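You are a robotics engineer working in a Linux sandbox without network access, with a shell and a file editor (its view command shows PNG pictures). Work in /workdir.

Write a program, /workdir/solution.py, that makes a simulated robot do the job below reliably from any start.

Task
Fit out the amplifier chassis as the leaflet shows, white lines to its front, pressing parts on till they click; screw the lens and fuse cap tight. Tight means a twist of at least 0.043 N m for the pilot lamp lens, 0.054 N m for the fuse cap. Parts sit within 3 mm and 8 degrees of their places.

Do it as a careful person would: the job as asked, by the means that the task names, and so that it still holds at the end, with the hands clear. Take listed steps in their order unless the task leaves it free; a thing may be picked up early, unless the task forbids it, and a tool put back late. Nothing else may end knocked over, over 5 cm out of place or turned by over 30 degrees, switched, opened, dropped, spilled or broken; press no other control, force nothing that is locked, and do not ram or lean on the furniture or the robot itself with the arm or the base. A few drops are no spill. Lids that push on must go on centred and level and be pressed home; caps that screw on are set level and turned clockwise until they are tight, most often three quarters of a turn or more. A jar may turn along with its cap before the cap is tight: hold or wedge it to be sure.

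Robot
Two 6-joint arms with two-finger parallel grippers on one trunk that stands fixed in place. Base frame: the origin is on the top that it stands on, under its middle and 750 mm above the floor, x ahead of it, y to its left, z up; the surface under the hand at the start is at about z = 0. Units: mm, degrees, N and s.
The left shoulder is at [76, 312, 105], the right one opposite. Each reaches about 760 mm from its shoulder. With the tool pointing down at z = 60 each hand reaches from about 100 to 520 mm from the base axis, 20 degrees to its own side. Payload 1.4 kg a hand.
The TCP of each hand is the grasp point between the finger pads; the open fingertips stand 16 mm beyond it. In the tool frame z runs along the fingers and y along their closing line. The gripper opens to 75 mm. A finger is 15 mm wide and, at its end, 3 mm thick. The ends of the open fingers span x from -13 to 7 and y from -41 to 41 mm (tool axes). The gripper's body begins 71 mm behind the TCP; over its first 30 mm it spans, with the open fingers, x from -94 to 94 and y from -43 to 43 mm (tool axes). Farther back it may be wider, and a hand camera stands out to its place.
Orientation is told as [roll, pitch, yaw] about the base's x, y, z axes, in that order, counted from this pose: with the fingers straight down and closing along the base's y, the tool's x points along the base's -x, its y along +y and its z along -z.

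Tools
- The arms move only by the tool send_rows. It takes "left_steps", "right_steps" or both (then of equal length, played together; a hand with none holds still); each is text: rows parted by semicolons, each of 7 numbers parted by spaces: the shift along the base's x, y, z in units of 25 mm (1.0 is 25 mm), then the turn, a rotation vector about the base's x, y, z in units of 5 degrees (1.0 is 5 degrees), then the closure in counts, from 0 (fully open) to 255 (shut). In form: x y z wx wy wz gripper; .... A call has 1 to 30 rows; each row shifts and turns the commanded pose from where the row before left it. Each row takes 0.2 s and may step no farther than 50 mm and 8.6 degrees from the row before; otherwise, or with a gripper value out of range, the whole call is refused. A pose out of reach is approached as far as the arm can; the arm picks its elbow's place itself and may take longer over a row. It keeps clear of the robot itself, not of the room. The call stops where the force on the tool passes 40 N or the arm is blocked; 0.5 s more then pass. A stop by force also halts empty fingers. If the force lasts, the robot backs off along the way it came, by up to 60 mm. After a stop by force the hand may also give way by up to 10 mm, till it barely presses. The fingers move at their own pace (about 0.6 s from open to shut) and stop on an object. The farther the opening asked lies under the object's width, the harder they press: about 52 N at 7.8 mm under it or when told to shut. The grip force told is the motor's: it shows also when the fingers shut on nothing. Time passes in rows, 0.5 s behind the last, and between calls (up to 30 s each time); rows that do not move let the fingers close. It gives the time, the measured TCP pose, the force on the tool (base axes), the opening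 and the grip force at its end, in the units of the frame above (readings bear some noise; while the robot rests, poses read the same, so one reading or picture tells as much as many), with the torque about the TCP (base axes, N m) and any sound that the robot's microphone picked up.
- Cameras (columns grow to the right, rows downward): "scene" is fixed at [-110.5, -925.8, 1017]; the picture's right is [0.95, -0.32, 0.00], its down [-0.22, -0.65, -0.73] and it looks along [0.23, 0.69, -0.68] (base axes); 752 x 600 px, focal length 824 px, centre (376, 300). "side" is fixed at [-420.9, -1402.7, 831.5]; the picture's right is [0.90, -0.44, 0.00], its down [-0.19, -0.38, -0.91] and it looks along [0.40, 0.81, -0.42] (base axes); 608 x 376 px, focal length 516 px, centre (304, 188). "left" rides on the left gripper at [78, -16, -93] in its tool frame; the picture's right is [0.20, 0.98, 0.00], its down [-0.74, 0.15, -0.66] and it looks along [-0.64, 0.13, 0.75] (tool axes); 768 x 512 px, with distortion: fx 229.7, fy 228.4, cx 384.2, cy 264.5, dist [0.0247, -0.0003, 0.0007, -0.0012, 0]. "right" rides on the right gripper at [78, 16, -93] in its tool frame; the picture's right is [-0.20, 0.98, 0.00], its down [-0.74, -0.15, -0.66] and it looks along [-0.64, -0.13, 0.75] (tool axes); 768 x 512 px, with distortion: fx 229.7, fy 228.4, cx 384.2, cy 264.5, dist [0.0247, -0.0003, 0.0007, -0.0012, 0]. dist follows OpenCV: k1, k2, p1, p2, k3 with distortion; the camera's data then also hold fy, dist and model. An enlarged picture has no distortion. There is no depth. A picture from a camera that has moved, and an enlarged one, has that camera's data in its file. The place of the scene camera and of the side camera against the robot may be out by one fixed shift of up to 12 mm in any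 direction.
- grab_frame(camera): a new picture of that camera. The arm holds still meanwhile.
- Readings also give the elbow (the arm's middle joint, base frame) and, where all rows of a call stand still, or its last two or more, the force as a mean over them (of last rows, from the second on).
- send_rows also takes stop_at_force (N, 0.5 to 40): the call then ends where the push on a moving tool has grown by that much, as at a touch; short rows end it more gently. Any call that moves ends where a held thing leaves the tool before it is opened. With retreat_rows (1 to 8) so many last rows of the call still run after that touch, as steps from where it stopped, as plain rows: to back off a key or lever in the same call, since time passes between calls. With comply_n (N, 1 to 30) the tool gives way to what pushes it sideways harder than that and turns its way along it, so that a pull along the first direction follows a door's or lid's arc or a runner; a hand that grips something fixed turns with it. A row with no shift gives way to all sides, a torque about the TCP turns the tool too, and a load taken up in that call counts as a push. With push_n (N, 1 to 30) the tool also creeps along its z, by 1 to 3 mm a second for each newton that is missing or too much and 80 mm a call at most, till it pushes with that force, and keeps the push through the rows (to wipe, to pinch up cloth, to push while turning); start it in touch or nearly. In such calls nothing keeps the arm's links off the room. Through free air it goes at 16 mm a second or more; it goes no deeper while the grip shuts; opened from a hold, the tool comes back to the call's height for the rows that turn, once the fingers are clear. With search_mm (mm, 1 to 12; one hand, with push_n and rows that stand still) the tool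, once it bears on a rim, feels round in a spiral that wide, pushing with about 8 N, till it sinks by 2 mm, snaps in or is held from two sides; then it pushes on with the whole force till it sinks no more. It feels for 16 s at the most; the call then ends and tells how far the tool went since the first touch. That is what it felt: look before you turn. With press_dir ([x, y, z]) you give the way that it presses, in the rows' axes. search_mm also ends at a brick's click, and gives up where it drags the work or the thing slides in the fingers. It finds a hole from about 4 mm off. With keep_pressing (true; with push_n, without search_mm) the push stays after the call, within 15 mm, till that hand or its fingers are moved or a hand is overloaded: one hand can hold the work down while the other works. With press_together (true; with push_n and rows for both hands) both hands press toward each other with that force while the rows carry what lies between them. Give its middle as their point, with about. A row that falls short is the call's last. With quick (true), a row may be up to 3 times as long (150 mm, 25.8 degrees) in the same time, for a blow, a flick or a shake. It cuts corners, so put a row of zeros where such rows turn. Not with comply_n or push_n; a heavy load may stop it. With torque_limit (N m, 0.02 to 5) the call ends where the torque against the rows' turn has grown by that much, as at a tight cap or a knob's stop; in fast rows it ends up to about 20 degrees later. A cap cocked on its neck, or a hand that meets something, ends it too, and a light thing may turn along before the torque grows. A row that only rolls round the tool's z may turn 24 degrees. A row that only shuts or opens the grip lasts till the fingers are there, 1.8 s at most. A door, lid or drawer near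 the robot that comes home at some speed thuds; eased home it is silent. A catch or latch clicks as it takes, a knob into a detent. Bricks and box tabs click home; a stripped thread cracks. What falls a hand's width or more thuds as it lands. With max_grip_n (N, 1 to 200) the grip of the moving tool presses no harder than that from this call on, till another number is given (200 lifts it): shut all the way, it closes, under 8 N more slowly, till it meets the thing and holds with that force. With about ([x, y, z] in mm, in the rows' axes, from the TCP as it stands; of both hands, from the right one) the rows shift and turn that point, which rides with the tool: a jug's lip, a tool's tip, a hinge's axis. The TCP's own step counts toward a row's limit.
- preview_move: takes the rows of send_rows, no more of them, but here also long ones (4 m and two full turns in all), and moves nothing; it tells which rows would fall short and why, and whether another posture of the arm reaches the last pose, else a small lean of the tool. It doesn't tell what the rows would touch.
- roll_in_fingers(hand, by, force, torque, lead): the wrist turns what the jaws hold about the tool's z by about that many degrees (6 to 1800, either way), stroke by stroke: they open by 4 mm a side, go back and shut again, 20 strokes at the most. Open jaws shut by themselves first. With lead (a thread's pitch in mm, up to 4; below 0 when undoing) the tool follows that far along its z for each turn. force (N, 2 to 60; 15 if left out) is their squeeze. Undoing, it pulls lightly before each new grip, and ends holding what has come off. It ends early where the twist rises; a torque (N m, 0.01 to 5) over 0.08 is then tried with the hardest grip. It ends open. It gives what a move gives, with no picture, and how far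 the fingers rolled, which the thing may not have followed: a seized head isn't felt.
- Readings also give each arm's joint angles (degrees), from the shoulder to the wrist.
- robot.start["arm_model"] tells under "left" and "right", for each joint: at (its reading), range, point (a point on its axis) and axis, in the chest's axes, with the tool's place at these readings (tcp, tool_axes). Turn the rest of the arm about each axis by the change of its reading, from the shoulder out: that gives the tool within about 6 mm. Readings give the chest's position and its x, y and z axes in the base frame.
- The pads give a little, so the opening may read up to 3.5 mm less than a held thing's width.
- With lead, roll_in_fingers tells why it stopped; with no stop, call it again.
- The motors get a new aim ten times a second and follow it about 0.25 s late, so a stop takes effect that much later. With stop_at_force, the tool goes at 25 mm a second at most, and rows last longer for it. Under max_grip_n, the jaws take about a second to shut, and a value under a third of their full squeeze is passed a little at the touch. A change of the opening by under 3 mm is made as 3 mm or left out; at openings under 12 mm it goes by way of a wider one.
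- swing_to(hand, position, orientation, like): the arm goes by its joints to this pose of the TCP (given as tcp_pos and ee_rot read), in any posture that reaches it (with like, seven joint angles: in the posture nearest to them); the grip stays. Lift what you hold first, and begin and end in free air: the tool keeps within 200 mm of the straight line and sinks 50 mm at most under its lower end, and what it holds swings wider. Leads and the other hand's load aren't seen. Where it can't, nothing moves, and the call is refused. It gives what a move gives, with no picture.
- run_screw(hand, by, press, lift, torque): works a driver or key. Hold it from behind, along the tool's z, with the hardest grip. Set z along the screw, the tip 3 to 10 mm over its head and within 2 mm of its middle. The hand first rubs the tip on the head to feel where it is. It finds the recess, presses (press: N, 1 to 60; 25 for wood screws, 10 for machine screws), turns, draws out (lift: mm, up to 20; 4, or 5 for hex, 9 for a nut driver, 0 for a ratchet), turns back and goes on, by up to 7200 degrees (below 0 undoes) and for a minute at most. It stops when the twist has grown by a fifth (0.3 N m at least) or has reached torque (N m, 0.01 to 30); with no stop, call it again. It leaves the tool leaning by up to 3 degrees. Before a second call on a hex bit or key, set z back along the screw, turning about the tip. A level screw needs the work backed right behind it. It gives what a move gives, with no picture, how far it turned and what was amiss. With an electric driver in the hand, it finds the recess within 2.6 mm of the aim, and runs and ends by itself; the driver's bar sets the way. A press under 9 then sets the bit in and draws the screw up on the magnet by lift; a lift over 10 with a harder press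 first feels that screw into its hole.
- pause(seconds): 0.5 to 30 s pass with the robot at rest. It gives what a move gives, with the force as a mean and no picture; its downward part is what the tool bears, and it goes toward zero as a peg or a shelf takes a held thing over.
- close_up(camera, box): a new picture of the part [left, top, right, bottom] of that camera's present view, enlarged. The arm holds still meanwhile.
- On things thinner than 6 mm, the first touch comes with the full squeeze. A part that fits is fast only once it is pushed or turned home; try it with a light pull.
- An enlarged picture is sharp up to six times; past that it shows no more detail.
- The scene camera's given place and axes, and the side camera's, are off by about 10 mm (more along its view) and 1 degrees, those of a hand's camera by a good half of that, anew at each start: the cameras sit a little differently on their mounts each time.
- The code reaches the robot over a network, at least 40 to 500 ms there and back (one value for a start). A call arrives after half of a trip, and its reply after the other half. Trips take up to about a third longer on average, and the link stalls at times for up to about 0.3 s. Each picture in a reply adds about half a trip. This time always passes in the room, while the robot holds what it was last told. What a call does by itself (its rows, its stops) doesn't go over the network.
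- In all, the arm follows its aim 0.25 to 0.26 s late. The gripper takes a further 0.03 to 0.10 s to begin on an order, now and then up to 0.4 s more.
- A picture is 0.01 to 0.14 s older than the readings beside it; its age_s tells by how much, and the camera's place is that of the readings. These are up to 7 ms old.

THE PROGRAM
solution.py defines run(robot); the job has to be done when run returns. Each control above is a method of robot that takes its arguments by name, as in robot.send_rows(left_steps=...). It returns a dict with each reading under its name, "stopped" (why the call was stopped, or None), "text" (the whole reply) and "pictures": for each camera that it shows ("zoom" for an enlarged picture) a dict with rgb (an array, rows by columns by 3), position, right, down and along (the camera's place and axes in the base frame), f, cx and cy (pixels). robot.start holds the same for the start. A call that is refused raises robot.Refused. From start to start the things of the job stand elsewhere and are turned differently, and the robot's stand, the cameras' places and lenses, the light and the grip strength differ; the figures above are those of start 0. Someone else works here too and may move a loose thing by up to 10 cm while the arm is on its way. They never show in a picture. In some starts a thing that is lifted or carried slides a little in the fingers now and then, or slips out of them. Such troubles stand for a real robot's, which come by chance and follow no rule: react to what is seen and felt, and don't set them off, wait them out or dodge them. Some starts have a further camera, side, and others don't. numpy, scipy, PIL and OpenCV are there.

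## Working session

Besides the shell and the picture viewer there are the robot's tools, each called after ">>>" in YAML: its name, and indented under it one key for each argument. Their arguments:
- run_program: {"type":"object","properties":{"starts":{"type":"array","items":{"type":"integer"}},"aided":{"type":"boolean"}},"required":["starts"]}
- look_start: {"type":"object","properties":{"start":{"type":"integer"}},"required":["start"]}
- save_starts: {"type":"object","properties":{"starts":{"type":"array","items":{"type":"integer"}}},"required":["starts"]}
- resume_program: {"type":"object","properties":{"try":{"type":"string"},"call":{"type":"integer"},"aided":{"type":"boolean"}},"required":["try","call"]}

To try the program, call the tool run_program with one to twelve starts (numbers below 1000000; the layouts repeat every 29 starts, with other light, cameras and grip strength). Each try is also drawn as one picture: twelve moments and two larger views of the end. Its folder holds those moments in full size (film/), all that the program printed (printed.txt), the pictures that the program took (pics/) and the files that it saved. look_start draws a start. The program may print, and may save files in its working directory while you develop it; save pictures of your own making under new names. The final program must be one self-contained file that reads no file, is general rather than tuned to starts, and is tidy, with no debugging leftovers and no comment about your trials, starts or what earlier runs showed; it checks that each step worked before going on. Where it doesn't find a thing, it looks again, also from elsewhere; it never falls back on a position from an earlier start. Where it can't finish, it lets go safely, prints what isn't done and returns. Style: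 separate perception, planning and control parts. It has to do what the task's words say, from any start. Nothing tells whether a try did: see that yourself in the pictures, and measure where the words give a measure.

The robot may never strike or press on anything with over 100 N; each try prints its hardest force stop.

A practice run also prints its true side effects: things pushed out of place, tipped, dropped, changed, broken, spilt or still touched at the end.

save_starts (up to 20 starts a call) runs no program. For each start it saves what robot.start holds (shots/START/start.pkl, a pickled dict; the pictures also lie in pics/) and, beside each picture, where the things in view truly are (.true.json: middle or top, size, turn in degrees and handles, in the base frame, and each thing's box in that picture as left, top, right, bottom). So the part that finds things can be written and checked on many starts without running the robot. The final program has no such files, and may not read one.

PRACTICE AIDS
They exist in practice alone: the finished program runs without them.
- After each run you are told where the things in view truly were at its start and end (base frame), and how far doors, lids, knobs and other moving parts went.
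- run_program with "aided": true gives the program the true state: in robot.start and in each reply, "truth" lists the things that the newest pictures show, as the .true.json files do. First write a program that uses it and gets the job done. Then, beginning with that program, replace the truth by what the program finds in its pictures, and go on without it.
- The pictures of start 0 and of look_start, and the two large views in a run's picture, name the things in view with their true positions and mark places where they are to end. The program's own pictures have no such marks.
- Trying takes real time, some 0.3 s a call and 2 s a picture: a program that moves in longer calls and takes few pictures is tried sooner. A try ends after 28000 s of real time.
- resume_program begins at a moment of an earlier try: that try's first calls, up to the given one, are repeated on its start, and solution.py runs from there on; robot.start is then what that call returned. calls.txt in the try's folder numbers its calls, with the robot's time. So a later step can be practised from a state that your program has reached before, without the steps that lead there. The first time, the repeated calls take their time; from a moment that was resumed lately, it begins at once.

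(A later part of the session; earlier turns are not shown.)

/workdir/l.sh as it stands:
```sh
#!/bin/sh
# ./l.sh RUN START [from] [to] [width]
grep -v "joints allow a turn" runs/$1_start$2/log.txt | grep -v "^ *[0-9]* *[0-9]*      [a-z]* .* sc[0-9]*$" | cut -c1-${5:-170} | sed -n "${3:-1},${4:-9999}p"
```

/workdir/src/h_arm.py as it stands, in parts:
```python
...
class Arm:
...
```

>>> run_program:
  starts: [2,7,36,41,65,70,94,99,120,123,149]
  aided: true

```text
start 2: the program ran to its end; ended at 323 s after 181 calls; force stops 0; side effects: amp power0 is still touched; picture: runs/028_start2/film.png
truly, at the start (base frame, mm): mains fuse middle [217.0, 347.0, 25.0], turned -90.0 degrees; power tube middle [331.0, 467.0, 51.0], turned -65.0 degrees; power tube middle [296.0, 342.0, 49.0], turned 168.0 degrees; rectifier tube middle [228.0, 401.0, 24.0], turned -39.0 degrees; filter capacitor middle [331.0, 409.0, 46.0], turned -110.0 degrees; preamp tube middle [229.0, 548.0, 19.0], turned -21.0 degrees; preamp tube middle [271.0, 538.0, 19.0], turned -115.0 degrees; preamp tube middle [208.0, 496.0, 19.0], turned 61.0 degrees; tube shield middle [339.0, -235.0, 41.0], turned -90.0 degrees; tube shield middle [231.0, -280.0, 21.0], turned -165.0 degrees; tube shield middle [206.0, -186.0, 21.0], turned 169.0 degrees; fuse cap middle [193.0, -134.0, 22.0], turned -48.0 degrees; pilot lamp lens middle [339.0, -184.0, 17.0], turned -90.0 degrees; amplifier knob middle [276.0, -147.0, 18.0], turned -70.0 degrees; amplifier knob middle [257.0, -197.0, 18.0], turned -62.0 degrees; amplifier knob middle [276.0, -243.0, 18.0], turned -80.0 degrees
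truly, at the end (base frame, mm): mains fuse middle [217.0, 347.0, 25.0], turned -90.0 degrees; power tube middle [310.0, 240.0, 115.0], turned -90.0 degrees; power tube middle [296.0, 342.0, 49.0], turned 168.0 degrees; rectifier tube middle [228.0, 401.0, 24.0], turned -33.0 degrees; filter capacitor middle [331.0, 409.0, 46.0], turned -110.0 degrees; preamp tube middle [229.0, 548.0, 19.0], turned -21.0 degrees; preamp tube middle [271.0, 538.0, 19.0], turned -115.0 degrees; preamp tube middle [208.0, 496.0, 19.0], turned 61.0 degrees; tube shield middle [339.0, -235.0, 41.0], turned -90.0 degrees; tube shield middle [231.0, -280.0, 21.0], turned -165.0 degrees; tube shield middle [206.0, -186.0, 21.0], turned 169.0 degrees; fuse cap middle [193.0, -134.0, 22.0], turned -48.0 degrees; pilot lamp lens middle [339.0, -184.0, 17.0], turned -90.0 degrees; amplifier knob middle [276.0, -147.0, 18.0], turned -70.0 degrees; amplifier knob middle [257.0, -197.0, 18.0], turned -62.0 degrees; amplifier knob middle [276.0, -243.0, 18.0], turned -80.0 degrees
power tube left {0: [1, 0, 3, 4, 2], 1: [1, 0, 1, 1, 1], 2: [1, 1, 2, 1, 1]}

start 7: the program ran to its end; ended at 402 s after 187 calls; force stops 0; side effects: amp power1 is still touched; picture: runs/028_start7/film.png
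truly, at the start (base frame, mm): mains fuse middle [217.0, 297.0, 25.0], turned -90.0 degrees; power tube middle [191.0, 394.0, 24.0], turned 96.0 degrees; power tube middle [331.0, 301.0, 51.0], turned -120.0 degrees; rectifier tube middle [331.0, 475.0, 56.0], turned -75.0 degrees; filter capacitor middle [246.0, 488.0, 25.0], turned -36.0 degrees; preamp tube middle [208.0, 423.0, 19.0], turned -90.0 degrees; preamp tube middle [212.0, 334.0, 19.0], turned -145.0 degrees; preamp tube middle [270.0, 302.0, 42.0], turned -90.0 degrees; tube shield middle [339.0, -285.0, 41.0], turned -90.0 degrees; tube shield middle [339.0, -337.0, 41.0], turned -90.0 degrees; tube shield middle [207.0, -296.0, 21.0], turned 17.0 degrees; fuse cap middle [169.0, -242.0, 22.0], turned 139.0 degrees; pilot lamp lens middle [339.0, -234.0, 17.0], turned -90.0 degrees; amplifier knob middle [244.0, -197.0, 18.0], turned 147.0 degrees; amplifier knob middle [318.0, -196.0, 18.0], turned 171.0 degrees; amplifier knob middle [276.0, -293.0, 18.0], turned -80.0 degrees
truly, at the end (base frame, mm): mains fuse middle [217.0, 297.0, 25.0], turned -90.0 degrees; power tube middle [191.0, 394.0, 24.0], turned 96.0 degrees; power tube middle [309.0, 191.0, 117.0], turned -91.0 degrees; rectifier tube middle [331.0, 475.0, 56.0], turned -75.0 degrees; filter capacitor middle [246.0, 488.0, 25.0], turned -36.0 degrees; preamp tube middle [208.0, 423.0, 19.0], turned -90.0 degrees; preamp tube middle [210.0, 333.0, 19.0], turned -144.0 degrees; preamp tube middle [270.0, 302.0, 42.0], turned -90.0 degrees; tube shield middle [339.0, -285.0, 41.0], turned -90.0 degrees; tube shield middle [339.0, -337.0, 41.0], turned -90.0 degrees; tube shield middle [207.0, -296.0, 21.0], turned 17.0 degrees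; fuse cap middle [169.0, -242.0, 22.0], turned 139.0 degrees; pilot lamp lens middle [339.0, -234.0, 17.0], turned -90.0 degrees; amplifier knob middle [244.0, -197.0, 18.0], turned 147.0 degrees; amplifier knob middle [318.0, -196.0, 18.0], turned 171.0 degrees; amplifier knob middle [276.0, -293.0, 18.0], turned -80.0 degrees
power tube left {0: [1, 2, 3, 3, 2], 1: [1, 1, 1, 2, 1], 2: [1, 1, 1, 1, 1]}

start 36: the program ran to its end; ended at 417 s after 196 calls; force stops 0; side effects: amp preamp2 is still touched; picture: runs/028_start36/film.png
truly, at the start (base frame, mm): mains fuse middle [217.0, 297.0, 25.0], turned -90.0 degrees; power tube middle [191.0, 394.0, 24.0], turned 96.0 degrees; power tube middle [331.0, 301.0, 51.0], turned -120.0 degrees; rectifier tube middle [331.0, 475.0, 56.0], turned -75.0 degrees; filter capacitor middle [246.0, 488.0, 25.0], turned -36.0 degrees; preamp tube middle [208.0, 423.0, 19.0], turned -90.0 degrees; preamp tube middle [212.0, 334.0, 19.0], turned -145.0 degrees; preamp tube middle [270.0, 302.0, 42.0], turned -90.0 degrees; tube shield middle [339.0, -285.0, 41.0], turned -90.0 degrees; tube shield middle [339.0, -337.0, 41.0], turned -90.0 degrees; tube shield middle [207.0, -296.0, 21.0], turned 17.0 degrees; fuse cap middle [169.0, -242.0, 22.0], turned 139.0 degrees; pilot lamp lens middle [339.0, -234.0, 17.0], turned -90.0 degrees; amplifier knob middle [244.0, -197.0, 18.0], turned 147.0 degrees; amplifier knob middle [318.0, -196.0, 18.0], turned 171.0 degrees; amplifier knob middle [276.0, -293.0, 18.0], turned -80.0 degrees
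truly, at the end (base frame, mm): mains fuse middle [217.0, 297.0, 25.0], turned -90.0 degrees; power tube middle [191.0, 394.0, 24.0], turned 96.0 degrees; power tube middle [331.0, 301.0, 51.0], turned -120.0 degrees; rectifier tube middle [331.0, 475.0, 56.0], turned -75.0 degrees; filter capacitor middle [246.0, 488.0, 25.0], turned -36.0 degrees; preamp tube middle [208.0, 423.0, 19.0], turned -90.0 degrees; preamp tube middle [210.0, 333.0, 19.0], turned -144.0 degrees; preamp tube middle [256.0, 215.0, 99.0], turned -180.0 degrees; tube shield middle [339.0, -285.0, 41.0], turned -90.0 degrees; tube shield middle [339.0, -337.0, 41.0], turned -90.0 degrees; tube shield middle [207.0, -296.0, 21.0], turned 17.0 degrees; fuse cap middle [169.0, -242.0, 22.0], turned 139.0 degrees; pilot lamp lens middle [339.0, -234.0, 17.0], turned -90.0 degrees; amplifier knob middle [244.0, -197.0, 18.0], turned 147.0 degrees; amplifier knob middle [318.0, -196.0, 18.0], turned 171.0 degrees; amplifier knob middle [276.0, -293.0, 18.0], turned -80.0 degrees
preamp tube left {0: [1, 2, 3, 1, 1], 1: [1, 1, 1, 'F', 1], 2: ['F', 1, 1, 1, 4]}

start 41: the program ran to its end; ended at 399 s after 224 calls; force stops 0; side effects: amp preamp2 is still touched; picture: runs/028_start41/film.png
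truly, at the start (base frame, mm): mains fuse middle [217.0, 447.0, 25.0], turned -90.0 degrees; power tube middle [331.0, 567.0, 51.0], turned -65.0 degrees; power tube middle [331.0, 451.0, 51.0], turned -120.0 degrees; rectifier tube middle [331.0, 625.0, 56.0], turned -75.0 degrees; filter capacitor middle [331.0, 509.0, 46.0], turned -110.0 degrees; preamp tube middle [226.0, 545.0, 19.0], turned -34.0 degrees; preamp tube middle [238.0, 499.0, 19.0], turned -171.0 degrees; preamp tube middle [223.0, 642.0, 19.0], turned -95.0 degrees; tube shield middle [339.0, -135.0, 41.0], turned -90.0 degrees; tube shield middle [339.0, -187.0, 41.0], turned -90.0 degrees; tube shield middle [219.0, -268.0, 20.0], turned -8.0 degrees; fuse cap middle [210.0, -222.0, 22.0], turned 25.0 degrees; pilot lamp lens middle [339.0, -84.0, 17.0], turned -90.0 degrees; amplifier knob middle [292.0, -33.0, 18.0], turned 35.0 degrees; amplifier knob middle [239.0, -101.0, 18.0], turned -29.0 degrees; amplifier knob middle [276.0, -143.0, 18.0], turned -80.0 degrees
truly, at the end (base frame, mm): mains fuse middle [217.0, 447.0, 25.0], turned -90.0 degrees; power tube middle [331.0, 567.0, 51.0], turned -65.0 degrees; power tube middle [331.0, 451.0, 51.0], turned -120.0 degrees; rectifier tube middle [331.0, 625.0, 56.0], turned -75.0 degrees; filter capacitor middle [331.0, 509.0, 46.0], turned -110.0 degrees; preamp tube middle [224.0, 546.0, 19.0], turned 142.0 degrees; preamp tube middle [235.0, 498.0, 19.0], turned -172.0 degrees; preamp tube middle [255.0, 364.0, 99.0], turned -126.0 degrees; tube shield middle [339.0, -135.0, 41.0], turned -90.0 degrees; tube shield middle [339.0, -187.0, 41.0], turned -90.0 degrees; tube shield middle [219.0, -269.0, 20.0], turned -8.0 degrees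; fuse cap middle [210.0, -222.0, 22.0], turned 25.0 degrees; pilot lamp lens middle [339.0, -84.0, 17.0], turned -90.0 degrees; amplifier knob middle [292.0, -33.0, 18.0], turned 35.0 degrees; amplifier knob middle [239.0, -101.0, 18.0], turned -28.0 degrees; amplifier knob middle [276.0, -143.0, 18.0], turned -80.0 degrees
preamp tube left {0: [1, 2, 'F', 3, 3], 1: [0, 1, 1, 1, 1], 2: [1, 1, 1, 1, 2]}

start 65: the program ran to its end; ended at 462 s after 215 calls; force stops 0; side effects: amp fuse is still touched; picture: runs/028_start65/film.png
truly, at the start (base frame, mm): mains fuse middle [217.0, 297.0, 25.0], turned -90.0 degrees; power tube middle [191.0, 394.0, 24.0], turned 96.0 degrees; power tube middle [331.0, 301.0, 51.0], turned -120.0 degrees; rectifier tube middle [331.0, 475.0, 56.0], turned -75.0 degrees; filter capacitor middle [246.0, 488.0, 25.0], turned -36.0 degrees; preamp tube middle [208.0, 423.0, 19.0], turned -90.0 degrees; preamp tube middle [212.0, 334.0, 19.0], turned -145.0 degrees; preamp tube middle [270.0, 302.0, 42.0], turned -90.0 degrees; tube shield middle [339.0, -285.0, 41.0], turned -90.0 degrees; tube shield middle [339.0, -337.0, 41.0], turned -90.0 degrees; tube shield middle [207.0, -296.0, 21.0], turned 17.0 degrees; fuse cap middle [169.0, -242.0, 22.0], turned 139.0 degrees; pilot lamp lens middle [339.0, -234.0, 17.0], turned -90.0 degrees; amplifier knob middle [244.0, -197.0, 18.0], turned 147.0 degrees; amplifier knob middle [318.0, -196.0, 18.0], turned 171.0 degrees; amplifier knob middle [276.0, -293.0, 18.0], turned -80.0 degrees
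truly, at the end (base frame, mm): mains fuse middle [200.0, -110.0, 99.0], turned 164.0 degrees; power tube middle [191.0, 394.0, 24.0], turned 96.0 degrees; power tube middle [331.0, 301.0, 51.0], turned -120.0 degrees; rectifier tube middle [331.0, 475.0, 56.0], turned -75.0 degrees; filter capacitor middle [246.0, 488.0, 25.0], turned -36.0 degrees; preamp tube middle [208.0, 423.0, 19.0], turned -90.0 degrees; preamp tube middle [210.0, 333.0, 19.0], turned -144.0 degrees; tube shield middle [339.0, -285.0, 41.0], turned -90.0 degrees; tube shield middle [339.0, -337.0, 41.0], turned -90.0 degrees; tube shield middle [207.0, -296.0, 21.0], turned 17.0 degrees; fuse cap middle [169.0, -242.0, 22.0], turned 139.0 degrees; pilot lamp lens middle [339.0, -234.0, 17.0], turned -90.0 degrees; amplifier knob middle [244.0, -197.0, 18.0], turned 147.0 degrees; amplifier knob middle [318.0, -196.0, 18.0], turned 171.0 degrees; amplifier knob middle [276.0, -293.0, 18.0], turned -80.0 degrees; amplifier knob middle [265.0, -384.0, 18.0], turned -92.0 degrees
fuse left {0: ['F', 2, 'F', 'F', 'F'], 1: [1, 1, 1, 2, 1], 2: [2, 'F', 1, 'F', 'F']}

start 70: the program ran to its end; ended at 444 s after 199 calls; force stops 0; side effects: amp fuse is still touched; picture: runs/028_start70/film.png
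truly, at the start (base frame, mm): mains fuse middle [217.0, 447.0, 25.0], turned -90.0 degrees; power tube middle [331.0, 567.0, 51.0], turned -65.0 degrees; power tube middle [331.0, 451.0, 51.0], turned -120.0 degrees; rectifier tube middle [331.0, 625.0, 56.0], turned -75.0 degrees; filter capacitor middle [331.0, 509.0, 46.0], turned -110.0 degrees; preamp tube middle [226.0, 545.0, 19.0], turned -34.0 degrees; preamp tube middle [238.0, 499.0, 19.0], turned -171.0 degrees; preamp tube middle [223.0, 642.0, 19.0], turned -95.0 degrees; tube shield middle [339.0, -135.0, 41.0], turned -90.0 degrees; tube shield middle [339.0, -187.0, 41.0], turned -90.0 degrees; tube shield middle [219.0, -268.0, 20.0], turned -8.0 degrees; fuse cap middle [210.0, -222.0, 22.0], turned 25.0 degrees; amplifier knob middle [292.0, -33.0, 18.0], turned 35.0 degrees; amplifier knob middle [239.0, -101.0, 18.0], turned -29.0 degrees; amplifier knob middle [276.0, -143.0, 18.0], turned -80.0 degrees; amplifier knob middle [232.0, -152.0, 18.0], turned -149.0 degrees
truly, at the end (base frame, mm): mains fuse middle [200.0, 40.0, 99.0], turned 109.0 degrees; power tube middle [331.0, 567.0, 51.0], turned -65.0 degrees; power tube middle [331.0, 451.0, 51.0], turned -120.0 degrees; rectifier tube middle [331.0, 625.0, 56.0], turned -75.0 degrees; filter capacitor middle [331.0, 509.0, 46.0], turned -110.0 degrees; preamp tube middle [224.0, 546.0, 19.0], turned 142.0 degrees; preamp tube middle [235.0, 498.0, 19.0], turned -172.0 degrees; preamp tube middle [222.0, 637.0, 19.0], turned -98.0 degrees; tube shield middle [339.0, -135.0, 41.0], turned -90.0 degrees; tube shield middle [339.0, -187.0, 41.0], turned -90.0 degrees; tube shield middle [219.0, -269.0, 20.0], turned -8.0 degrees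; fuse cap middle [210.0, -222.0, 22.0], turned 25.0 degrees; pilot lamp lens middle [339.0, -84.0, 17.0], turned -90.0 degrees; amplifier knob middle [292.0, -33.0, 18.0], turned 35.0 degrees; amplifier knob middle [239.0, -101.0, 18.0], turned -28.0 degrees; amplifier knob middle [276.0, -143.0, 18.0], turned -80.0 degrees
fuse left {0: [2, 2, 1, 'F', 4], 1: [1, 2, 4, 1, 1], 2: [1, 'F', 'F', 'F', 3]}

start 94: the program ran to its end; ended at 204 s after 138 calls; force stops 0; side effects: amp fuse cap is still touched; picture: runs/028_start94/film.png
truly, at the start (base frame, mm): mains fuse middle [217.0, 297.0, 25.0], turned -90.0 degrees; power tube middle [191.0, 394.0, 24.0], turned 96.0 degrees; power tube middle [331.0, 301.0, 51.0], turned -120.0 degrees; rectifier tube middle [331.0, 475.0, 56.0], turned -75.0 degrees; filter capacitor middle [246.0, 488.0, 25.0], turned -36.0 degrees; preamp tube middle [208.0, 423.0, 19.0], turned -90.0 degrees; preamp tube middle [212.0, 334.0, 19.0], turned -145.0 degrees; preamp tube middle [270.0, 302.0, 42.0], turned -90.0 degrees; tube shield middle [339.0, -285.0, 41.0], turned -90.0 degrees; tube shield middle [339.0, -337.0, 41.0], turned -90.0 degrees; tube shield middle [207.0, -296.0, 21.0], turned 17.0 degrees; fuse cap middle [169.0, -242.0, 22.0], turned 139.0 degrees; pilot lamp lens middle [339.0, -234.0, 17.0], turned -90.0 degrees; amplifier knob middle [244.0, -197.0, 18.0], turned 147.0 degrees; amplifier knob middle [318.0, -196.0, 18.0], turned 171.0 degrees; amplifier knob middle [276.0, -293.0, 18.0], turned -80.0 degrees
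truly, at the end (base frame, mm): mains fuse middle [217.0, 297.0, 25.0], turned -90.0 degrees; power tube middle [191.0, 394.0, 24.0], turned 96.0 degrees; power tube middle [331.0, 301.0, 51.0], turned -120.0 degrees; rectifier tube middle [331.0, 475.0, 56.0], turned -75.0 degrees; filter capacitor middle [246.0, 488.0, 25.0], turned -36.0 degrees; preamp tube middle [208.0, 423.0, 19.0], turned -90.0 degrees; preamp tube middle [211.0, 334.0, 19.0], turned -145.0 degrees; preamp tube middle [270.0, 302.0, 42.0], turned -90.0 degrees; tube shield middle [339.0, -285.0, 41.0], turned -90.0 degrees; tube shield middle [339.0, -337.0, 41.0], turned -90.0 degrees; tube shield middle [207.0, -296.0, 21.0], turned 17.0 degrees; fuse cap middle [200.0, -110.0, 88.0], turned -73.0 degrees; pilot lamp lens middle [339.0, -234.0, 17.0], turned -90.0 degrees; amplifier knob middle [297.0, -233.0, 18.0], turned 154.0 degrees; amplifier knob middle [318.0, -196.0, 18.0], turned 171.0 degrees; amplifier knob middle [276.0, -293.0, 18.0], turned -80.0 degrees
fuse cap right {0: [2, 4], 1: [1], 2: [1]}

start 99: the program ran to its end; ended at 154 s after 109 calls; force stops 0; side effects: amp fuse cap is still touched; picture: runs/028_start99/film.png
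truly, at the start (base frame, mm): mains fuse middle [217.0, 447.0, 25.0], turned -90.0 degrees; power tube middle [331.0, 567.0, 51.0], turned -65.0 degrees; power tube middle [331.0, 451.0, 51.0], turned -120.0 degrees; rectifier tube middle [331.0, 625.0, 56.0], turned -75.0 degrees; filter capacitor middle [331.0, 509.0, 46.0], turned -110.0 degrees; preamp tube middle [226.0, 545.0, 19.0], turned -34.0 degrees; preamp tube middle [238.0, 499.0, 19.0], turned -171.0 degrees; preamp tube middle [223.0, 642.0, 19.0], turned -95.0 degrees; tube shield middle [339.0, -135.0, 41.0], turned -90.0 degrees; tube shield middle [339.0, -187.0, 41.0], turned -90.0 degrees; tube shield middle [219.0, -268.0, 20.0], turned -8.0 degrees; fuse cap middle [210.0, -222.0, 22.0], turned 25.0 degrees; pilot lamp lens middle [339.0, -84.0, 17.0], turned -90.0 degrees; amplifier knob middle [292.0, -33.0, 18.0], turned 35.0 degrees; amplifier knob middle [239.0, -101.0, 18.0], turned -29.0 degrees; amplifier knob middle [276.0, -143.0, 18.0], turned -80.0 degrees
truly, at the end (base frame, mm): mains fuse middle [217.0, 447.0, 25.0], turned -90.0 degrees; power tube middle [331.0, 567.0, 51.0], turned -65.0 degrees; power tube middle [331.0, 451.0, 51.0], turned -120.0 degrees; rectifier tube middle [331.0, 625.0, 56.0], turned -75.0 degrees; filter capacitor middle [331.0, 509.0, 46.0], turned -110.0 degrees; preamp tube middle [224.0, 547.0, 19.0], turned 142.0 degrees; preamp tube middle [235.0, 498.0, 19.0], turned -172.0 degrees; preamp tube middle [222.0, 637.0, 19.0], turned -98.0 degrees; tube shield middle [339.0, -135.0, 41.0], turned -90.0 degrees; tube shield middle [339.0, -187.0, 41.0], turned -90.0 degrees; tube shield middle [219.0, -268.0, 20.0], turned -8.0 degrees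; fuse cap middle [200.0, 40.0, 88.0], turned 116.0 degrees; pilot lamp lens middle [339.0, -84.0, 17.0], turned -90.0 degrees; amplifier knob middle [292.0, -33.0, 18.0], turned 35.0 degrees; amplifier knob middle [239.0, -101.0, 18.0], turned -28.0 degrees; amplifier knob middle [276.0, -143.0, 18.0], turned -80.0 degrees
fuse cap right {0: ['F'], 1: [1]}

start 120: the program ran to its end; ended at 477 s after 205 calls; force stops 0; side effects: amp knob0 is still touched; picture: runs/028_start120/film.png
truly, at the start (base frame, mm): mains fuse middle [217.0, 447.0, 25.0], turned -90.0 degrees; power tube middle [276.0, 634.0, 24.0], turned 122.0 degrees; power tube middle [331.0, 451.0, 51.0], turned -120.0 degrees; rectifier tube middle [210.0, 726.0, 16.0], turned -83.0 degrees; filter capacitor middle [331.0, 509.0, 46.0], turned -110.0 degrees; preamp tube middle [230.0, 588.0, 19.0], turned -89.0 degrees; preamp tube middle [209.0, 539.0, 19.0], turned 18.0 degrees; preamp tube middle [333.0, 679.0, 10.0], turned 114.0 degrees; tube shield middle [339.0, -135.0, 41.0], turned -90.0 degrees; tube shield middle [305.0, -186.0, 21.0], turned 151.0 degrees; tube shield middle [215.0, -110.0, 21.0], turned -35.0 degrees; fuse cap middle [348.0, -235.0, 22.0], turned 16.0 degrees; pilot lamp lens middle [312.0, -29.0, 17.0], turned -22.0 degrees; amplifier knob middle [231.0, -42.0, 18.0], turned 150.0 degrees; amplifier knob middle [276.0, -95.0, 18.0], turned -125.0 degrees; amplifier knob middle [276.0, -143.0, 18.0], turned -80.0 degrees
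truly, at the end (base frame, mm): power tube middle [276.0, 634.0, 24.0], turned 122.0 degrees; power tube middle [331.0, 451.0, 51.0], turned -120.0 degrees; rectifier tube middle [210.0, 726.0, 16.0], turned -83.0 degrees; filter capacitor middle [331.0, 509.0, 46.0], turned -110.0 degrees; preamp tube middle [230.0, 588.0, 19.0], turned -89.0 degrees; preamp tube middle [209.0, 539.0, 19.0], turned 18.0 degrees; preamp tube middle [333.0, 679.0, 10.0], turned 114.0 degrees; tube shield middle [339.0, -135.0, 41.0], turned -90.0 degrees; tube shield middle [305.0, -186.0, 21.0], turned 151.0 degrees; tube shield middle [215.0, -110.0, 21.0], turned -35.0 degrees; fuse cap middle [348.0, -235.0, 22.0], turned 16.0 degrees; pilot lamp lens middle [312.0, -29.0, 17.0], turned -22.0 degrees; amplifier knob middle [200.0, 362.0, 89.0], turned -87.0 degrees; amplifier knob middle [276.0, -95.0, 18.0], turned -125.0 degrees; amplifier knob middle [276.0, -143.0, 18.0], turned -80.0 degrees; amplifier knob middle [239.0, -201.0, 18.0], turned 77.0 degrees
red knob left {0: [3, 0, 'F', 'F', 'F'], 1: [0, 2, 'F', 'F', 1], 2: ['F', 1, 'F', 'F', 'F']}

start 123: the program ran to its end; ended at 470 s after 220 calls; force stops 0; side effects: amp knob0 is still touched; picture: runs/028_start123/film.png
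truly, at the start (base frame, mm): mains fuse middle [217.0, 297.0, 25.0], turned -90.0 degrees; power tube middle [191.0, 394.0, 24.0], turned 96.0 degrees; power tube middle [331.0, 301.0, 51.0], turned -120.0 degrees; rectifier tube middle [331.0, 475.0, 56.0], turned -75.0 degrees; filter capacitor middle [246.0, 488.0, 25.0], turned -36.0 degrees; preamp tube middle [208.0, 423.0, 19.0], turned -90.0 degrees; preamp tube middle [212.0, 334.0, 19.0], turned -145.0 degrees; preamp tube middle [270.0, 302.0, 42.0], turned -90.0 degrees; tube shield middle [339.0, -285.0, 41.0], turned -90.0 degrees; tube shield middle [339.0, -337.0, 41.0], turned -90.0 degrees; tube shield middle [207.0, -296.0, 21.0], turned 17.0 degrees; fuse cap middle [169.0, -242.0, 22.0], turned 139.0 degrees; pilot lamp lens middle [339.0, -234.0, 17.0], turned -90.0 degrees; amplifier knob middle [244.0, -197.0, 18.0], turned 147.0 degrees; amplifier knob middle [318.0, -196.0, 18.0], turned 171.0 degrees; amplifier knob middle [276.0, -293.0, 18.0], turned -80.0 degrees
truly, at the end (base frame, mm): mains fuse middle [217.0, 297.0, 25.0], turned -90.0 degrees; power tube middle [191.0, 394.0, 24.0], turned 96.0 degrees; power tube middle [331.0, 301.0, 51.0], turned -120.0 degrees; rectifier tube middle [331.0, 475.0, 56.0], turned -75.0 degrees; filter capacitor middle [246.0, 488.0, 25.0], turned -36.0 degrees; preamp tube middle [208.0, 423.0, 19.0], turned -90.0 degrees; preamp tube middle [210.0, 333.0, 19.0], turned -144.0 degrees; preamp tube middle [270.0, 302.0, 42.0], turned -90.0 degrees; tube shield middle [339.0, -285.0, 41.0], turned -90.0 degrees; tube shield middle [339.0, -337.0, 41.0], turned -90.0 degrees; tube shield middle [207.0, -296.0, 21.0], turned 17.0 degrees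; fuse cap middle [169.0, -242.0, 22.0], turned 139.0 degrees; pilot lamp lens middle [339.0, -234.0, 17.0], turned -90.0 degrees; amplifier knob middle [200.0, 214.0, 87.0], turned -91.0 degrees; amplifier knob middle [318.0, -196.0, 18.0], turned 171.0 degrees; amplifier knob middle [276.0, -293.0, 18.0], turned -80.0 degrees
red knob left {0: [1, 'F', 'F', 4, 1], 1: [1, 3, 'F', 1, 1], 2: [1, 3, 'F', 'F', 2]}

start 149: the program ran to its end; ended at 388 s after 199 calls; force stops 0; side effects: amp lens is still touched; picture: runs/028_start149/film.png
truly, at the start (base frame, mm): mains fuse middle [217.0, 447.0, 25.0], turned -90.0 degrees; power tube middle [276.0, 634.0, 24.0], turned 122.0 degrees; power tube middle [331.0, 451.0, 51.0], turned -120.0 degrees; rectifier tube middle [210.0, 726.0, 16.0], turned -83.0 degrees; filter capacitor middle [331.0, 509.0, 46.0], turned -110.0 degrees; preamp tube middle [230.0, 588.0, 19.0], turned -89.0 degrees; preamp tube middle [209.0, 539.0, 19.0], turned 18.0 degrees; preamp tube middle [333.0, 679.0, 10.0], turned 114.0 degrees; tube shield middle [339.0, -135.0, 41.0], turned -90.0 degrees; tube shield middle [305.0, -186.0, 21.0], turned 151.0 degrees; tube shield middle [215.0, -110.0, 21.0], turned -35.0 degrees; fuse cap middle [348.0, -235.0, 22.0], turned 16.0 degrees; pilot lamp lens middle [312.0, -29.0, 17.0], turned -22.0 degrees; amplifier knob middle [231.0, -42.0, 18.0], turned 150.0 degrees; amplifier knob middle [276.0, -95.0, 18.0], turned -125.0 degrees; amplifier knob middle [276.0, -143.0, 18.0], turned -80.0 degrees
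truly, at the end (base frame, mm): power tube middle [276.0, 635.0, 24.0], turned 122.0 degrees; power tube middle [331.0, 451.0, 51.0], turned -120.0 degrees; rectifier tube middle [210.0, 726.0, 16.0], turned -83.0 degrees; filter capacitor middle [331.0, 509.0, 46.0], turned -110.0 degrees; preamp tube middle [230.0, 588.0, 19.0], turned -89.0 degrees; preamp tube middle [209.0, 539.0, 19.0], turned 18.0 degrees; preamp tube middle [333.0, 679.0, 10.0], turned 114.0 degrees; tube shield middle [339.0, -135.0, 41.0], turned -90.0 degrees; tube shield middle [305.0, -186.0, 21.0], turned 151.0 degrees; tube shield middle [215.0, -110.0, 21.0], turned -35.0 degrees; fuse cap middle [348.0, -235.0, 22.0], turned 16.0 degrees; pilot lamp lens middle [200.0, 104.0, 79.0], turned -38.0 degrees; amplifier knob middle [231.0, -42.0, 18.0], turned 150.0 degrees; amplifier knob middle [276.0, -95.0, 18.0], turned -125.0 degrees; amplifier knob middle [276.0, -143.0, 18.0], turned -80.0 degrees; amplifier knob middle [239.0, -201.0, 18.0], turned 78.0 degrees
pilot lamp lens left {0: [3, 4, 1, 2, 'F'], 1: [2, 2, 2, 1, 1], 2: [2, 1, 2, 1, 3]}
```

```bash
cd /workdir
for s in 94 99; do ./l.sh 028 $s 1 900 150 | sed -n '/inhand/,$p' | tail -14; done; for s in 120 123; do ./l.sh 028 $s 1 900 150 | grep "inhand\|TRIAL 1\|rub 1" | cut -c12-; done
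```

```text
 107   132   inhand #19 cam0.4  by [0.1 -0.4 0.1] like 0.97 fuse cap [ -58.7 -161. 112. ] t0.6 | err [ 0.3 -0. 1. ] t1
 114   144     rub 0 0 foot[-55.8 -160.5 79.6] t0.7 F[1. -0.5 4.2] Mz0.01 gap20.0 g29 aim[-0.5 1.5 -6.6]
 115   150     rub 0 1 foot[-58. -159.1 75.9] t0.8 F[-1. 0.1 3.2] Mz0.02 gap20.0 g28 aim[1.2 0.4 -2.9]
 115   150   TRIAL 0 [2.3 0.9 0. ] touch 80.0 2 foot[-58. -159.1 75.9] t0.8 F[-1. 0.1 3.2] Mz0.02 gap20.0 g28 aim[1.2 0.4 -2.9]
 122   162     rub 1 0 foot[-58.8 -160.4 77.4] t1.0 F[1.6 0.5 0.5] Mz-0.02 gap20.0 g29 aim[-3.4 -2.2 -5.2]
 122   162   TRIAL 1 [2.3 0.9 0. ] touch 80.1 1 foot[-58.8 -160.4 77.4] t1.0 F[1.6 0.5 0.5] Mz-0.02 gap20.0 g29 aim[-3.4 -2.2 -5.2]
 127   172     rub 2 0 foot[-58.4 -160.5 75.7] t0.9 F[-1.6 0.4 4.8] Mz0.01 gap20.0 g29 aim[-3.4 -2.3 -4.1]
 127   172   TRIAL 2 [2.3 0.9 0. ] touch 79.5 1 foot[-58.4 -160.5 75.7] t0.9 F[-1.6 0.4 4.8] Mz0.01 gap20.0 g29 aim[-3.4 -2.3 -4.1]
 133   183     rub 0 0 foot[-58.3 -157.3 79.9] t0.7 F[-0.1 -0.4 4.3] Mz-0.04 gap20.0 g28 aim[-0.5 -0. -7.1]
 134   189     rub 0 1 foot[-58.8 -157.3 79.8] t0.7 F[1. -0.3 5. ] Mz0.00 gap20.0 g28 aim[0. -0. -7.]
 135   195     rub 0 2 foot[-58.5 -158.5 79.9] t0.6 F[-0.6 -0.1 4.8] Mz-0.03 gap20.0 g28 aim[-0.5 1.2 -7.1]
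 136   201     rub 0 3 foot[-59.2 -159.1 75.9] t0.1 F[0.3 -0.7 2.4] Mz-0.01 gap20.0 g28 aim[-0.1 1.6 -3.1]
 136   201   TRIAL 0 [-0.1 2.5 0. ] touch 79.8 4 foot[-59.2 -159.1 75.9] t0.1 F[0.3 -0.7 2.4] Mz-0.01 gap20.0 g28 aim[-0.1 1.6 -3.1]
 138   204 STUCK
  90   109   inhand #17 cam0.2  by [-0.1 0.4 -0.3] like 0.95 fuse cap [ -57.9 -159.5 111.6] t0.6 | err [-0.9 0.5 0.6] t1
  97   120     rub 0 0 foot[-55.6 -158.7 78.7] t0.4 F[0. 0.7 4.8] Mz0.02 gap19.6 g30 aim[-1. -0.3 -6.8]
  98   126     rub 0 1 foot[-55. -158.3 78.8] t0.9 F[0.8 -0.3 2.7] Mz0.02 gap19.6 g30 aim[-1.2 -0.7 -6.9]
  99   132     rub 0 2 foot[-54.9 -157.5 78.9] t0.9 F[0.4 0.1 3.3] Mz0.01 gap19.6 g30 aim[-1.7 -1.3 -7. ]
 100   138     rub 0 3 foot[-54.2 -158.5 78.7] t0.6 F[-0.3 -0.1 4.4] Mz-0.01 gap19.6 g31 aim[-2.4 -0.4 -6.8]
 100   138   TRIAL 0 [2.3 0.9 0. ] touch 78.9 F foot[-54.2 -158.5 78.7] t0.6 F[-0.3 -0.1 4.4] Mz-0.01 gap19.6 g31 aim[-2.4 -0.4 -6.8]
 107   150     rub 1 0 foot[-59.7 -161. 74.5] t1.4 F[-1.5 -1.1 2.5] Mz-0.02 gap19.6 g30 aim[-3.3 -4.2 -8.8]
 107   150   TRIAL 1 [2.3 0.9 0. ] touch 78.8 1 foot[-59.7 -161. 74.5] t1.4 F[-1.5 -1.1 2.5] Mz-0.02 gap19.6 g30 aim[-3.3 -4.2 -8.8]
 109   154 STUCK
  inhand #17 cam0.2  by [-1.2 1.5 -0.5] like 0.80 red knob [-58.6 165.7 92.1] t0.4 l166 | err [ 1.4 1.7 -1.9] t2 dl-2
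  TRIAL 1 [2.3 0.9 0. ] touch 66.8 0 foot[-58. 165.6 66.8] t0.5 F[-0.1 -0.2 1.2] Mz-0.01 gap21.8 g58 aim[1.5 0.2 -1.8]
    rub 1 0 foot[-59.7 166.6 70.2] t0.7 F[-0.1 0.1 6.5] Mz-0.02 gap21.8 g58 aim[0.9 2.9 -5. ]
    rub 1 1 foot[-58.5 166.8 64.5] t0.9 F[0.1 0.6 0.7] Mz-0.04 gap21.8 g57 aim[-0.1 2.4 0.7]
  TRIAL 1 [-0.1 2.5 0. ] touch 70.2 2 foot[-58.5 166.8 64.5] t0.9 F[0.1 0.6 0.7] Mz-0.04 gap21.8 g57 aim[-0.1 2.4 0.7]
    rub 1 0 foot[-64. 164.2 70.2] t0.7 F[-0.4 -0.2 7.5] Mz0.03 gap21.8 g58 aim[3. 3.4 -4.9]
    rub 1 1 foot[-65.4 167.8 70.2] t0.4 F[-0.3 0.5 11.6] Mz0.00 gap21.8 g58 aim[4.3 -0.2 -4.9]
    rub 1 2 foot[-64.3 166.4 69.8] t0.7 F[-0.1 0.4 9.1] Mz0.01 gap21.8 g58 aim[3.5 1. -4.6]
    rub 1 3 foot[-65.2 167.3 70.2] t0.1 F[-1.1 1.2 10.6] Mz-0.03 gap21.8 g58 aim[4.5 0.1 -4.9]
  TRIAL 1 [-2.4 0.7 0. ] touch 70.1 F foot[-65.2 167.3 70.2] t0.1 F[-1.1 1.2 10.6] Mz-0.03 gap21.8 g58 aim[4.5 0.1 -4.9]
    rub 1 0 foot[-61.6 162. 70. ] t0.5 F[-0.1 -0.7 7. ] Mz-0.03 gap21.8 g58 aim[1.6 3. -4.7]
    rub 1 1 foot[-63.4 164.5 70.2] t0.5 F[-2.2 1.1 8.7] Mz-0.03 gap21.8 g58 aim[3.4 0.6 -4.9]
    rub 1 2 foot[-61. 163.5 70. ] t0.7 F[-0.1 1.1 9. ] Mz0.01 gap21.8 g58 aim[1. 1.2 -4.7]
    rub 1 3 foot[-63.6 163.3 69.8] t0.4 F[-1.5 0.6 8.7] Mz0.03 gap21.8 g58 aim[3.7 1.3 -4.5]
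  TRIAL 1 [-1.4 -2.1 0. ] touch 70.1 F foot[-63.6 163.3 69.8] t0.4 F[-1.5 0.6 8.7] Mz0.03 gap21.8 g58 aim[3.7 1.3 -4.5]
    rub 1 0 foot[-57. 165.8 65.1] t0.9 F[-1.2 0.1 0.7] Mz-0.02 gap21.8 g58 aim[-0.1 -0.8 0.2]
  TRIAL 1 [1.5 -2. 0. ] touch 70.1 1 foot[-57. 165.8 65.1] t0.9 F[-1.2 0.1 0.7] Mz-0.02 gap21.8 g58 aim[-0.1 -0.8 0.2]
  inhand #17 unplaced cam0.0  by [-0.1 -0.1 -0.5] like 0.74 red knob [-169.6 -141.4 24.2] t0.4 l175 | err [-0.6 -0.4 -2.8] t1 dl-2
  inhand #19 cam0.5  by [0.9 -0.5 -0.4] like 0.62 red knob [-57.3 163.9 90.6] t0.4 l180 | err [ 0.7 0.9 -0.4] t1 dl-0
    rub 1 0 foot[-57.4 166. 68.4] t0.8 F[-1.3 -1. 0.7] Mz0.01 gap17.6 g58 aim[2.7 0.9 -1.6]
  TRIAL 1 [2.3 0.9 0. ] touch 72.0 1 foot[-57.4 166. 68.4] t0.8 F[-1.3 -1. 0.7] Mz0.01 gap17.6 g58 aim[2.7 0.9 -1.6]
    rub 1 0 foot[-57.8 167.3 72. ] t0.1 F[0.3 -0.4 3.2] Mz-0.02 gap17.6 g58 aim[1. 1.3 -5.1]
    rub 1 1 foot[-56.7 170.6 72.1] t0.6 F[0.7 2.4 9.1] Mz-0.02 gap17.6 g58 aim[0.2 -1.8 -5.1]
    rub 1 2 foot[-57.9 165.4 68.9] t0.5 F[-0.5 -0.8 1.4] Mz-0.02 gap17.6 g58 aim[1. 3.2 -2. ]
  TRIAL 1 [-0.1 2.5 0. ] touch 72.0 3 foot[-57.9 165.4 68.9] t0.5 F[-0.5 -0.8 1.4] Mz-0.02 gap17.6 g58 aim[1. 3.2 -2. ]
    rub 1 0 foot[-60.6 166. 71.8] t0.1 F[0.4 0.2 7.1] Mz-0.02 gap17.6 g58 aim[1.6 0.9 -5.1]
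    rub 1 1 foot[-60.1 170.4 71.9] t1.1 F[-1. 1.7 7.2] Mz0.01 gap17.6 g58 aim[1.4 -3.2 -5.2]
    rub 1 2 foot[-59. 168.4 71.9] t0.6 F[0.3 0.5 4.8] Mz0.00 gap17.6 g58 aim[0.2 -1.5 -5.1]
    rub 1 3 foot[-61.7 169. 71.9] t0.6 F[-1.2 1.9 4.4] Mz0.01 gap17.6 g57 aim[2.5 -1.9 -5.2]
  TRIAL 1 [-2.4 0.7 0. ] touch 71.8 F foot[-61.7 169. 71.9] t0.6 F[-1.2 1.9 4.4] Mz0.01 gap17.6 g57 aim[2.5 -1.9 -5.2]
    rub 1 0 foot[-58.1 164.1 67.8] t0.5 F[1.1 -0.2 1.1] Mz-0.02 gap17.6 g58 aim[-0. 0.1 -1.1]
  TRIAL 1 [-1.4 -2.1 0. ] touch 71.9 1 foot[-58.1 164.1 67.8] t0.5 F[1.1 -0.2 1.1] Mz-0.02 gap17.6 g58 aim[-0. 0.1 -1.1]
    rub 1 0 foot[-57.7 164.8 67.1] t0.9 F[0.3 -0.3 1. ] Mz0.00 gap17.6 g58 aim[2.3 -0.4 -0.5]
  TRIAL 1 [1.5 -2. 0. ] touch 71.8 1 foot[-57.7 164.8 67.1] t0.9 F[0.3 -0.3 1. ] Mz0.00 gap17.6 g58 aim[2.3 -0.4 -0.5]
```

```bash
cd /workdir; grep -h "onseat.*kno" runs/027_start164/log.txt runs/024_start*/log.txt | cut -c12-130; grep -h "onseat.*\(power\|rect\|capac\)" runs/027_start*/log.txt | sed 's/.* l\([-0-9]*\)?* |.*dl\([-0-9]*\)/\1 \2/' | awk '{d=($1-$2+360)%360-180; printf "%d ", d} END {print ""}'; ./l.sh 027 164 1 2000 150 | sed -n '/SEAT shaft 2/,/SEAT shaft 3/p' | tail -42; ls runs/027_start164
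```

```text
  onseat #96 cam0.6 True like 0.69 red knob [-59. 165. 70.3] t0.0 l-174 | err [ 0.3 0. -0.7] t0 dl3
  onseat #103 cam0.5 True like 0.80 black kno [-59. 117. 70.3] t0.0 l175 | err [ 0.3 0. -0.7] t0 dl-4
  onseat #106 cam0.5 True like 0.72 black kno [-59. 69. 70.3] t0.0 l-172 | err [ 0.3 0. -0.7] t0 dl2
  onseat #112 cam0.5 True like 0.81 black kno [-59. 21. 70.3] t0.0 l-177 | err [ 0.3 0. -0.7] t0 dl2
  onseat #117 cam0.5 True like 0.58 red knob [-59. -27. 70.3] t0.0 l-177
  onseat #29 cam0.6 True like 0.72 red knob [-59. 165. 70.3] t0.0 l180
  onseat #41 cam0.3 True like 0.79 black kno [-59. 117. 70.3] t0.0 l179 | err [ 0.3 0. -0.7] t0 dl0
  onseat #44 cam0.4 True like 0.81 black kno [-59. 69. 70.3] t0.0 l177 | err [ 0.3 0. -0.7] t0 dl-1
  onseat #47 cam0.9 True like 0.84 black kno [-59. 21. 70.3] t0.0 l-180
-1 1 1 0 1 0 -1 1 1 0 0 4 -3 1 -2 -1 -1 1 -2 1 -1 0 1 1 0 -1 0 1 0 -1 0 -1 0 1 -2 -1 0 -1 0 2 1 0 -2 4 0 0 1 3 
 842  1579 SEAT shaft 2 black knob cpu 126 mem 325 real 3860
 842  1579  TAKE right park c23.7 [7.5 -314.5 19.9] t0 lean0 h22 gap19 tool0>0 to [-65. -260. 9.] t0
 846  1589   again #97 cam0.2 True moved 2.1 like 0.76 black kno [ 7.4 -313.9 17.9] t0.0 l-125 | err [ 0.7 0.1 -0.1] t0 dl0
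 850  1594   grip moved [-0.8 -0.7 -0.7] foot[7.4 -313.9 8.6] t0.0 F[0.4 -0.6 -0.6] Mz-0.01 gap17.8 g54 aim[0.2 -0.1 0.2]
 851  1596   taken True foot[7. -314.4 30.9] t0.4 F[0.1 0.4 0.2] Mz-0.01 gap17.8 g55 aim[0. 0.4 2.7]
 855  1605   inhand #98 unplaced cam0.0  by [-0.1 1.2 0.5] like 0.84 black kno [ -62.2 -258.9 35.8] t0.2 l74 | err [ 0.1 0.1 -0.2] t0 dl-18
 856  1608     glide 1 foot[-65. -258.2 10.2] t0.2 F[-0.6 0.1 0.1] Mz0.06 gap17.8 g55 aim[-0. -1.9 -1.3]
 857  1609     glide 1 foot[-65.2 -258.1 9. ] t0.3 F[0.2 -0.7 3.6] Mz0.00 gap17.8 g55 aim[0.3 -1.9 -4. ]
 858  1610     glide 1 foot[-65.6 -258.5 9.1] t0.3 F[0.1 0.6 -0.2] Mz0.02 gap17.8 g55 aim[0.7 -1.5 -0.5]
 858  1610   touch_down None
 860  1613   release foot[-65.6 -258.5 9.1] t0.3 F[0.1 0.6 -0.2] Mz0.02 gap17.8 g55 aim[0.7 -1.5 -0.5] moved [-1.1 -1. -1.4]
 861  1614  TAKE left SEAT c10.2 [-65.6 -258.5 18.4] t0 lean12 h21 gap19 tool12>12 to [-59. 117. 61.] t0
 865  1628   again #99 cam0.8 True moved 3.2 like 0.83 black kno [ -63.5 -260. 16.5] t0.0 l92 | err [ 1.8 -1. -1.5] t0 dl-0
 865  1628   taken False 
 865  1628  TAKE left SEAT c10.9 [-63.5 -260. 16.5] t0 lean12 h21 gap19 tool12>12 to [-59. 117. 61.] t0
 868  1631   again #100 cam0.7 True moved 1.2 like 0.84 black kno [ -63.8 -259.1 17.4] t0.0 l95 | err [ 1.5 -0.1 -0.6] t0 dl3
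 871  1636     close_in True 2 [-0.2 -2. -1.9] tcp[-67.8 -259.2 31.1] F[0.9 -1.1 -0.5] Mz-0.02 gap35.0 g0 aim[1.1 1.7 -1.9]
 872  1637   grip moved [0.9 0.6 -1.5] foot[-63.8 -259.1 8.1] t0.0 F[0.1 0.1 0.5] Mz0.01 gap17.8 g55 aim[0.1 1. -0.4]
 873  1639   taken True foot[-63.2 -259.4 29.1] t0.6 F[-0.9 0.6 0.3] Mz-0.03 gap17.8 g55 aim[-1.2 -0.4 4. ]
 874  1642    get_clear left [2.2 0.4 9.7]
 875  1645    get_clear left [0. -0.1 0.1]
 878  1653   inhand #101 cam0.6  by [-0.2 0.6 0.1] like 0.79 black kno [-58.4 115.1 90. ] t0.5 l159 | err [ 0.9 -0.9 -1. ] t2 dl-20
 882  1659     glide 1 foot[-59.3 117.2 64.7] t0.1 F[0.8 0.1 1.8] Mz0.01 gap18.0 g55 aim[0.3 -0.2 0.3]
 882  1659   slip_past True
 883  1660   press 12 foot[-59.3 116.8 61.5] t0.2 F[-0.8 0.8 8.5] Mz-0.04 gap18.0 g55 aim[-6.1 0.8 -8.2] 
 884  1662   press 20 foot[-59.5 117.6 60. ] t0.2 F[0.6 -1.1 17.5] Mz0.03 gap18.0 g55 aim[-10.7 0.3 -17.3] 
 885  1663    > stopped in row 3 (left hand): the force on the tool passed its limit at 40 N (the readings are from after the stop); the commanded pos
 886  1664   press 28 foot[-59.2 116.4 60.1] t0.6 F[-0.4 -1.1 1.2] Mz-0.02 gap17.8 g55 aim[0. -0.1 0. ] 
 888  1667     glide 1 foot[-59.4 116.9 64.9] t0.5 F[-0.5 -0.6 -1.8] Mz0.00 gap17.8 g55 aim[0.3 0.1 3.2]
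 888  1667   is_stuck False
 890  1671    get_clear left [-1.1 -3.2 19.7]
 893  1672   inhand #102 cam0.2  by [0.1 1.7 0.2] like 0.83 black kno [-57.8 117.4 90.4] t0.1 l-157 | err [-0.5 0.4 -0.6] t1 dl2
 897  1678     glide 1 foot[-58.3 117.5 67.2] t0.3 F[0.2 -0.2 0.8] Mz-0.01 gap17.8 g55 aim[-0.6 -0.5 -2.2]
 898  1684     glide 26 foot[-58. 118.5 62. ] t0.4 F[0.4 0.2 0.2] Mz0.00 gap17.8 g54 aim[-1. -1.4 -1.8]
 898  1684   slip_past True
 899  1686   press 12 foot[-58.4 118.3 61. ] t0.3 F[0.5 0.1 9.6] Mz-0.03 gap17.8 g55 aim[-8.6 -1.2 -10.5] 
 900  1687   press 20 foot[-58.5 118.6 60.2] t0.2 F[0.7 -0.7 18.4] Mz0.00 gap17.8 g55 aim[-14.3 -1.8 -18.1] 
 901  1688    > heard: snap
 901  1688   press 28 foot[-60. 118.6 57.6] t0.2 F[-0.5 -1.1 24.4] Mz0.05 gap17.8 g55 aim[-19.1 -2. -23.5] CLICK
 903  1691   release foot[-57.9 118. 60.6] t0.4 F[-1.6 0. -3.4] Mz-0.01 gap17.8 g55 aim[-1. -0.8 0.4] moved [0.2 0.1 0.3]
 906  1692   onseat #103 cam0.5 True like 0.80 black kno [-59. 117. 70.3] t0.0 l175 | err [ 0.3 0. -0.7] t0 dl-4
 906  1692 SEAT shaft 3 black knob cpu 137 mem 325 real 4150
calls.txt
ck_106.pkl
ck_172.pkl
ck_230.pkl
ck_275.pkl
ck_296.pkl
ck_353.pkl
ck_411.pkl
ck_459.pkl
ck_518.pkl
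ck_611.pkl
ck_635.pkl
ck_725.pkl
ck_804.pkl
ck_81.pkl
ck_842.pkl
ck_906.pkl
ck_928.pkl
ck_972.pkl
film
film.png
log.txt
pics
printed.txt
solution.py
views.pkl
```

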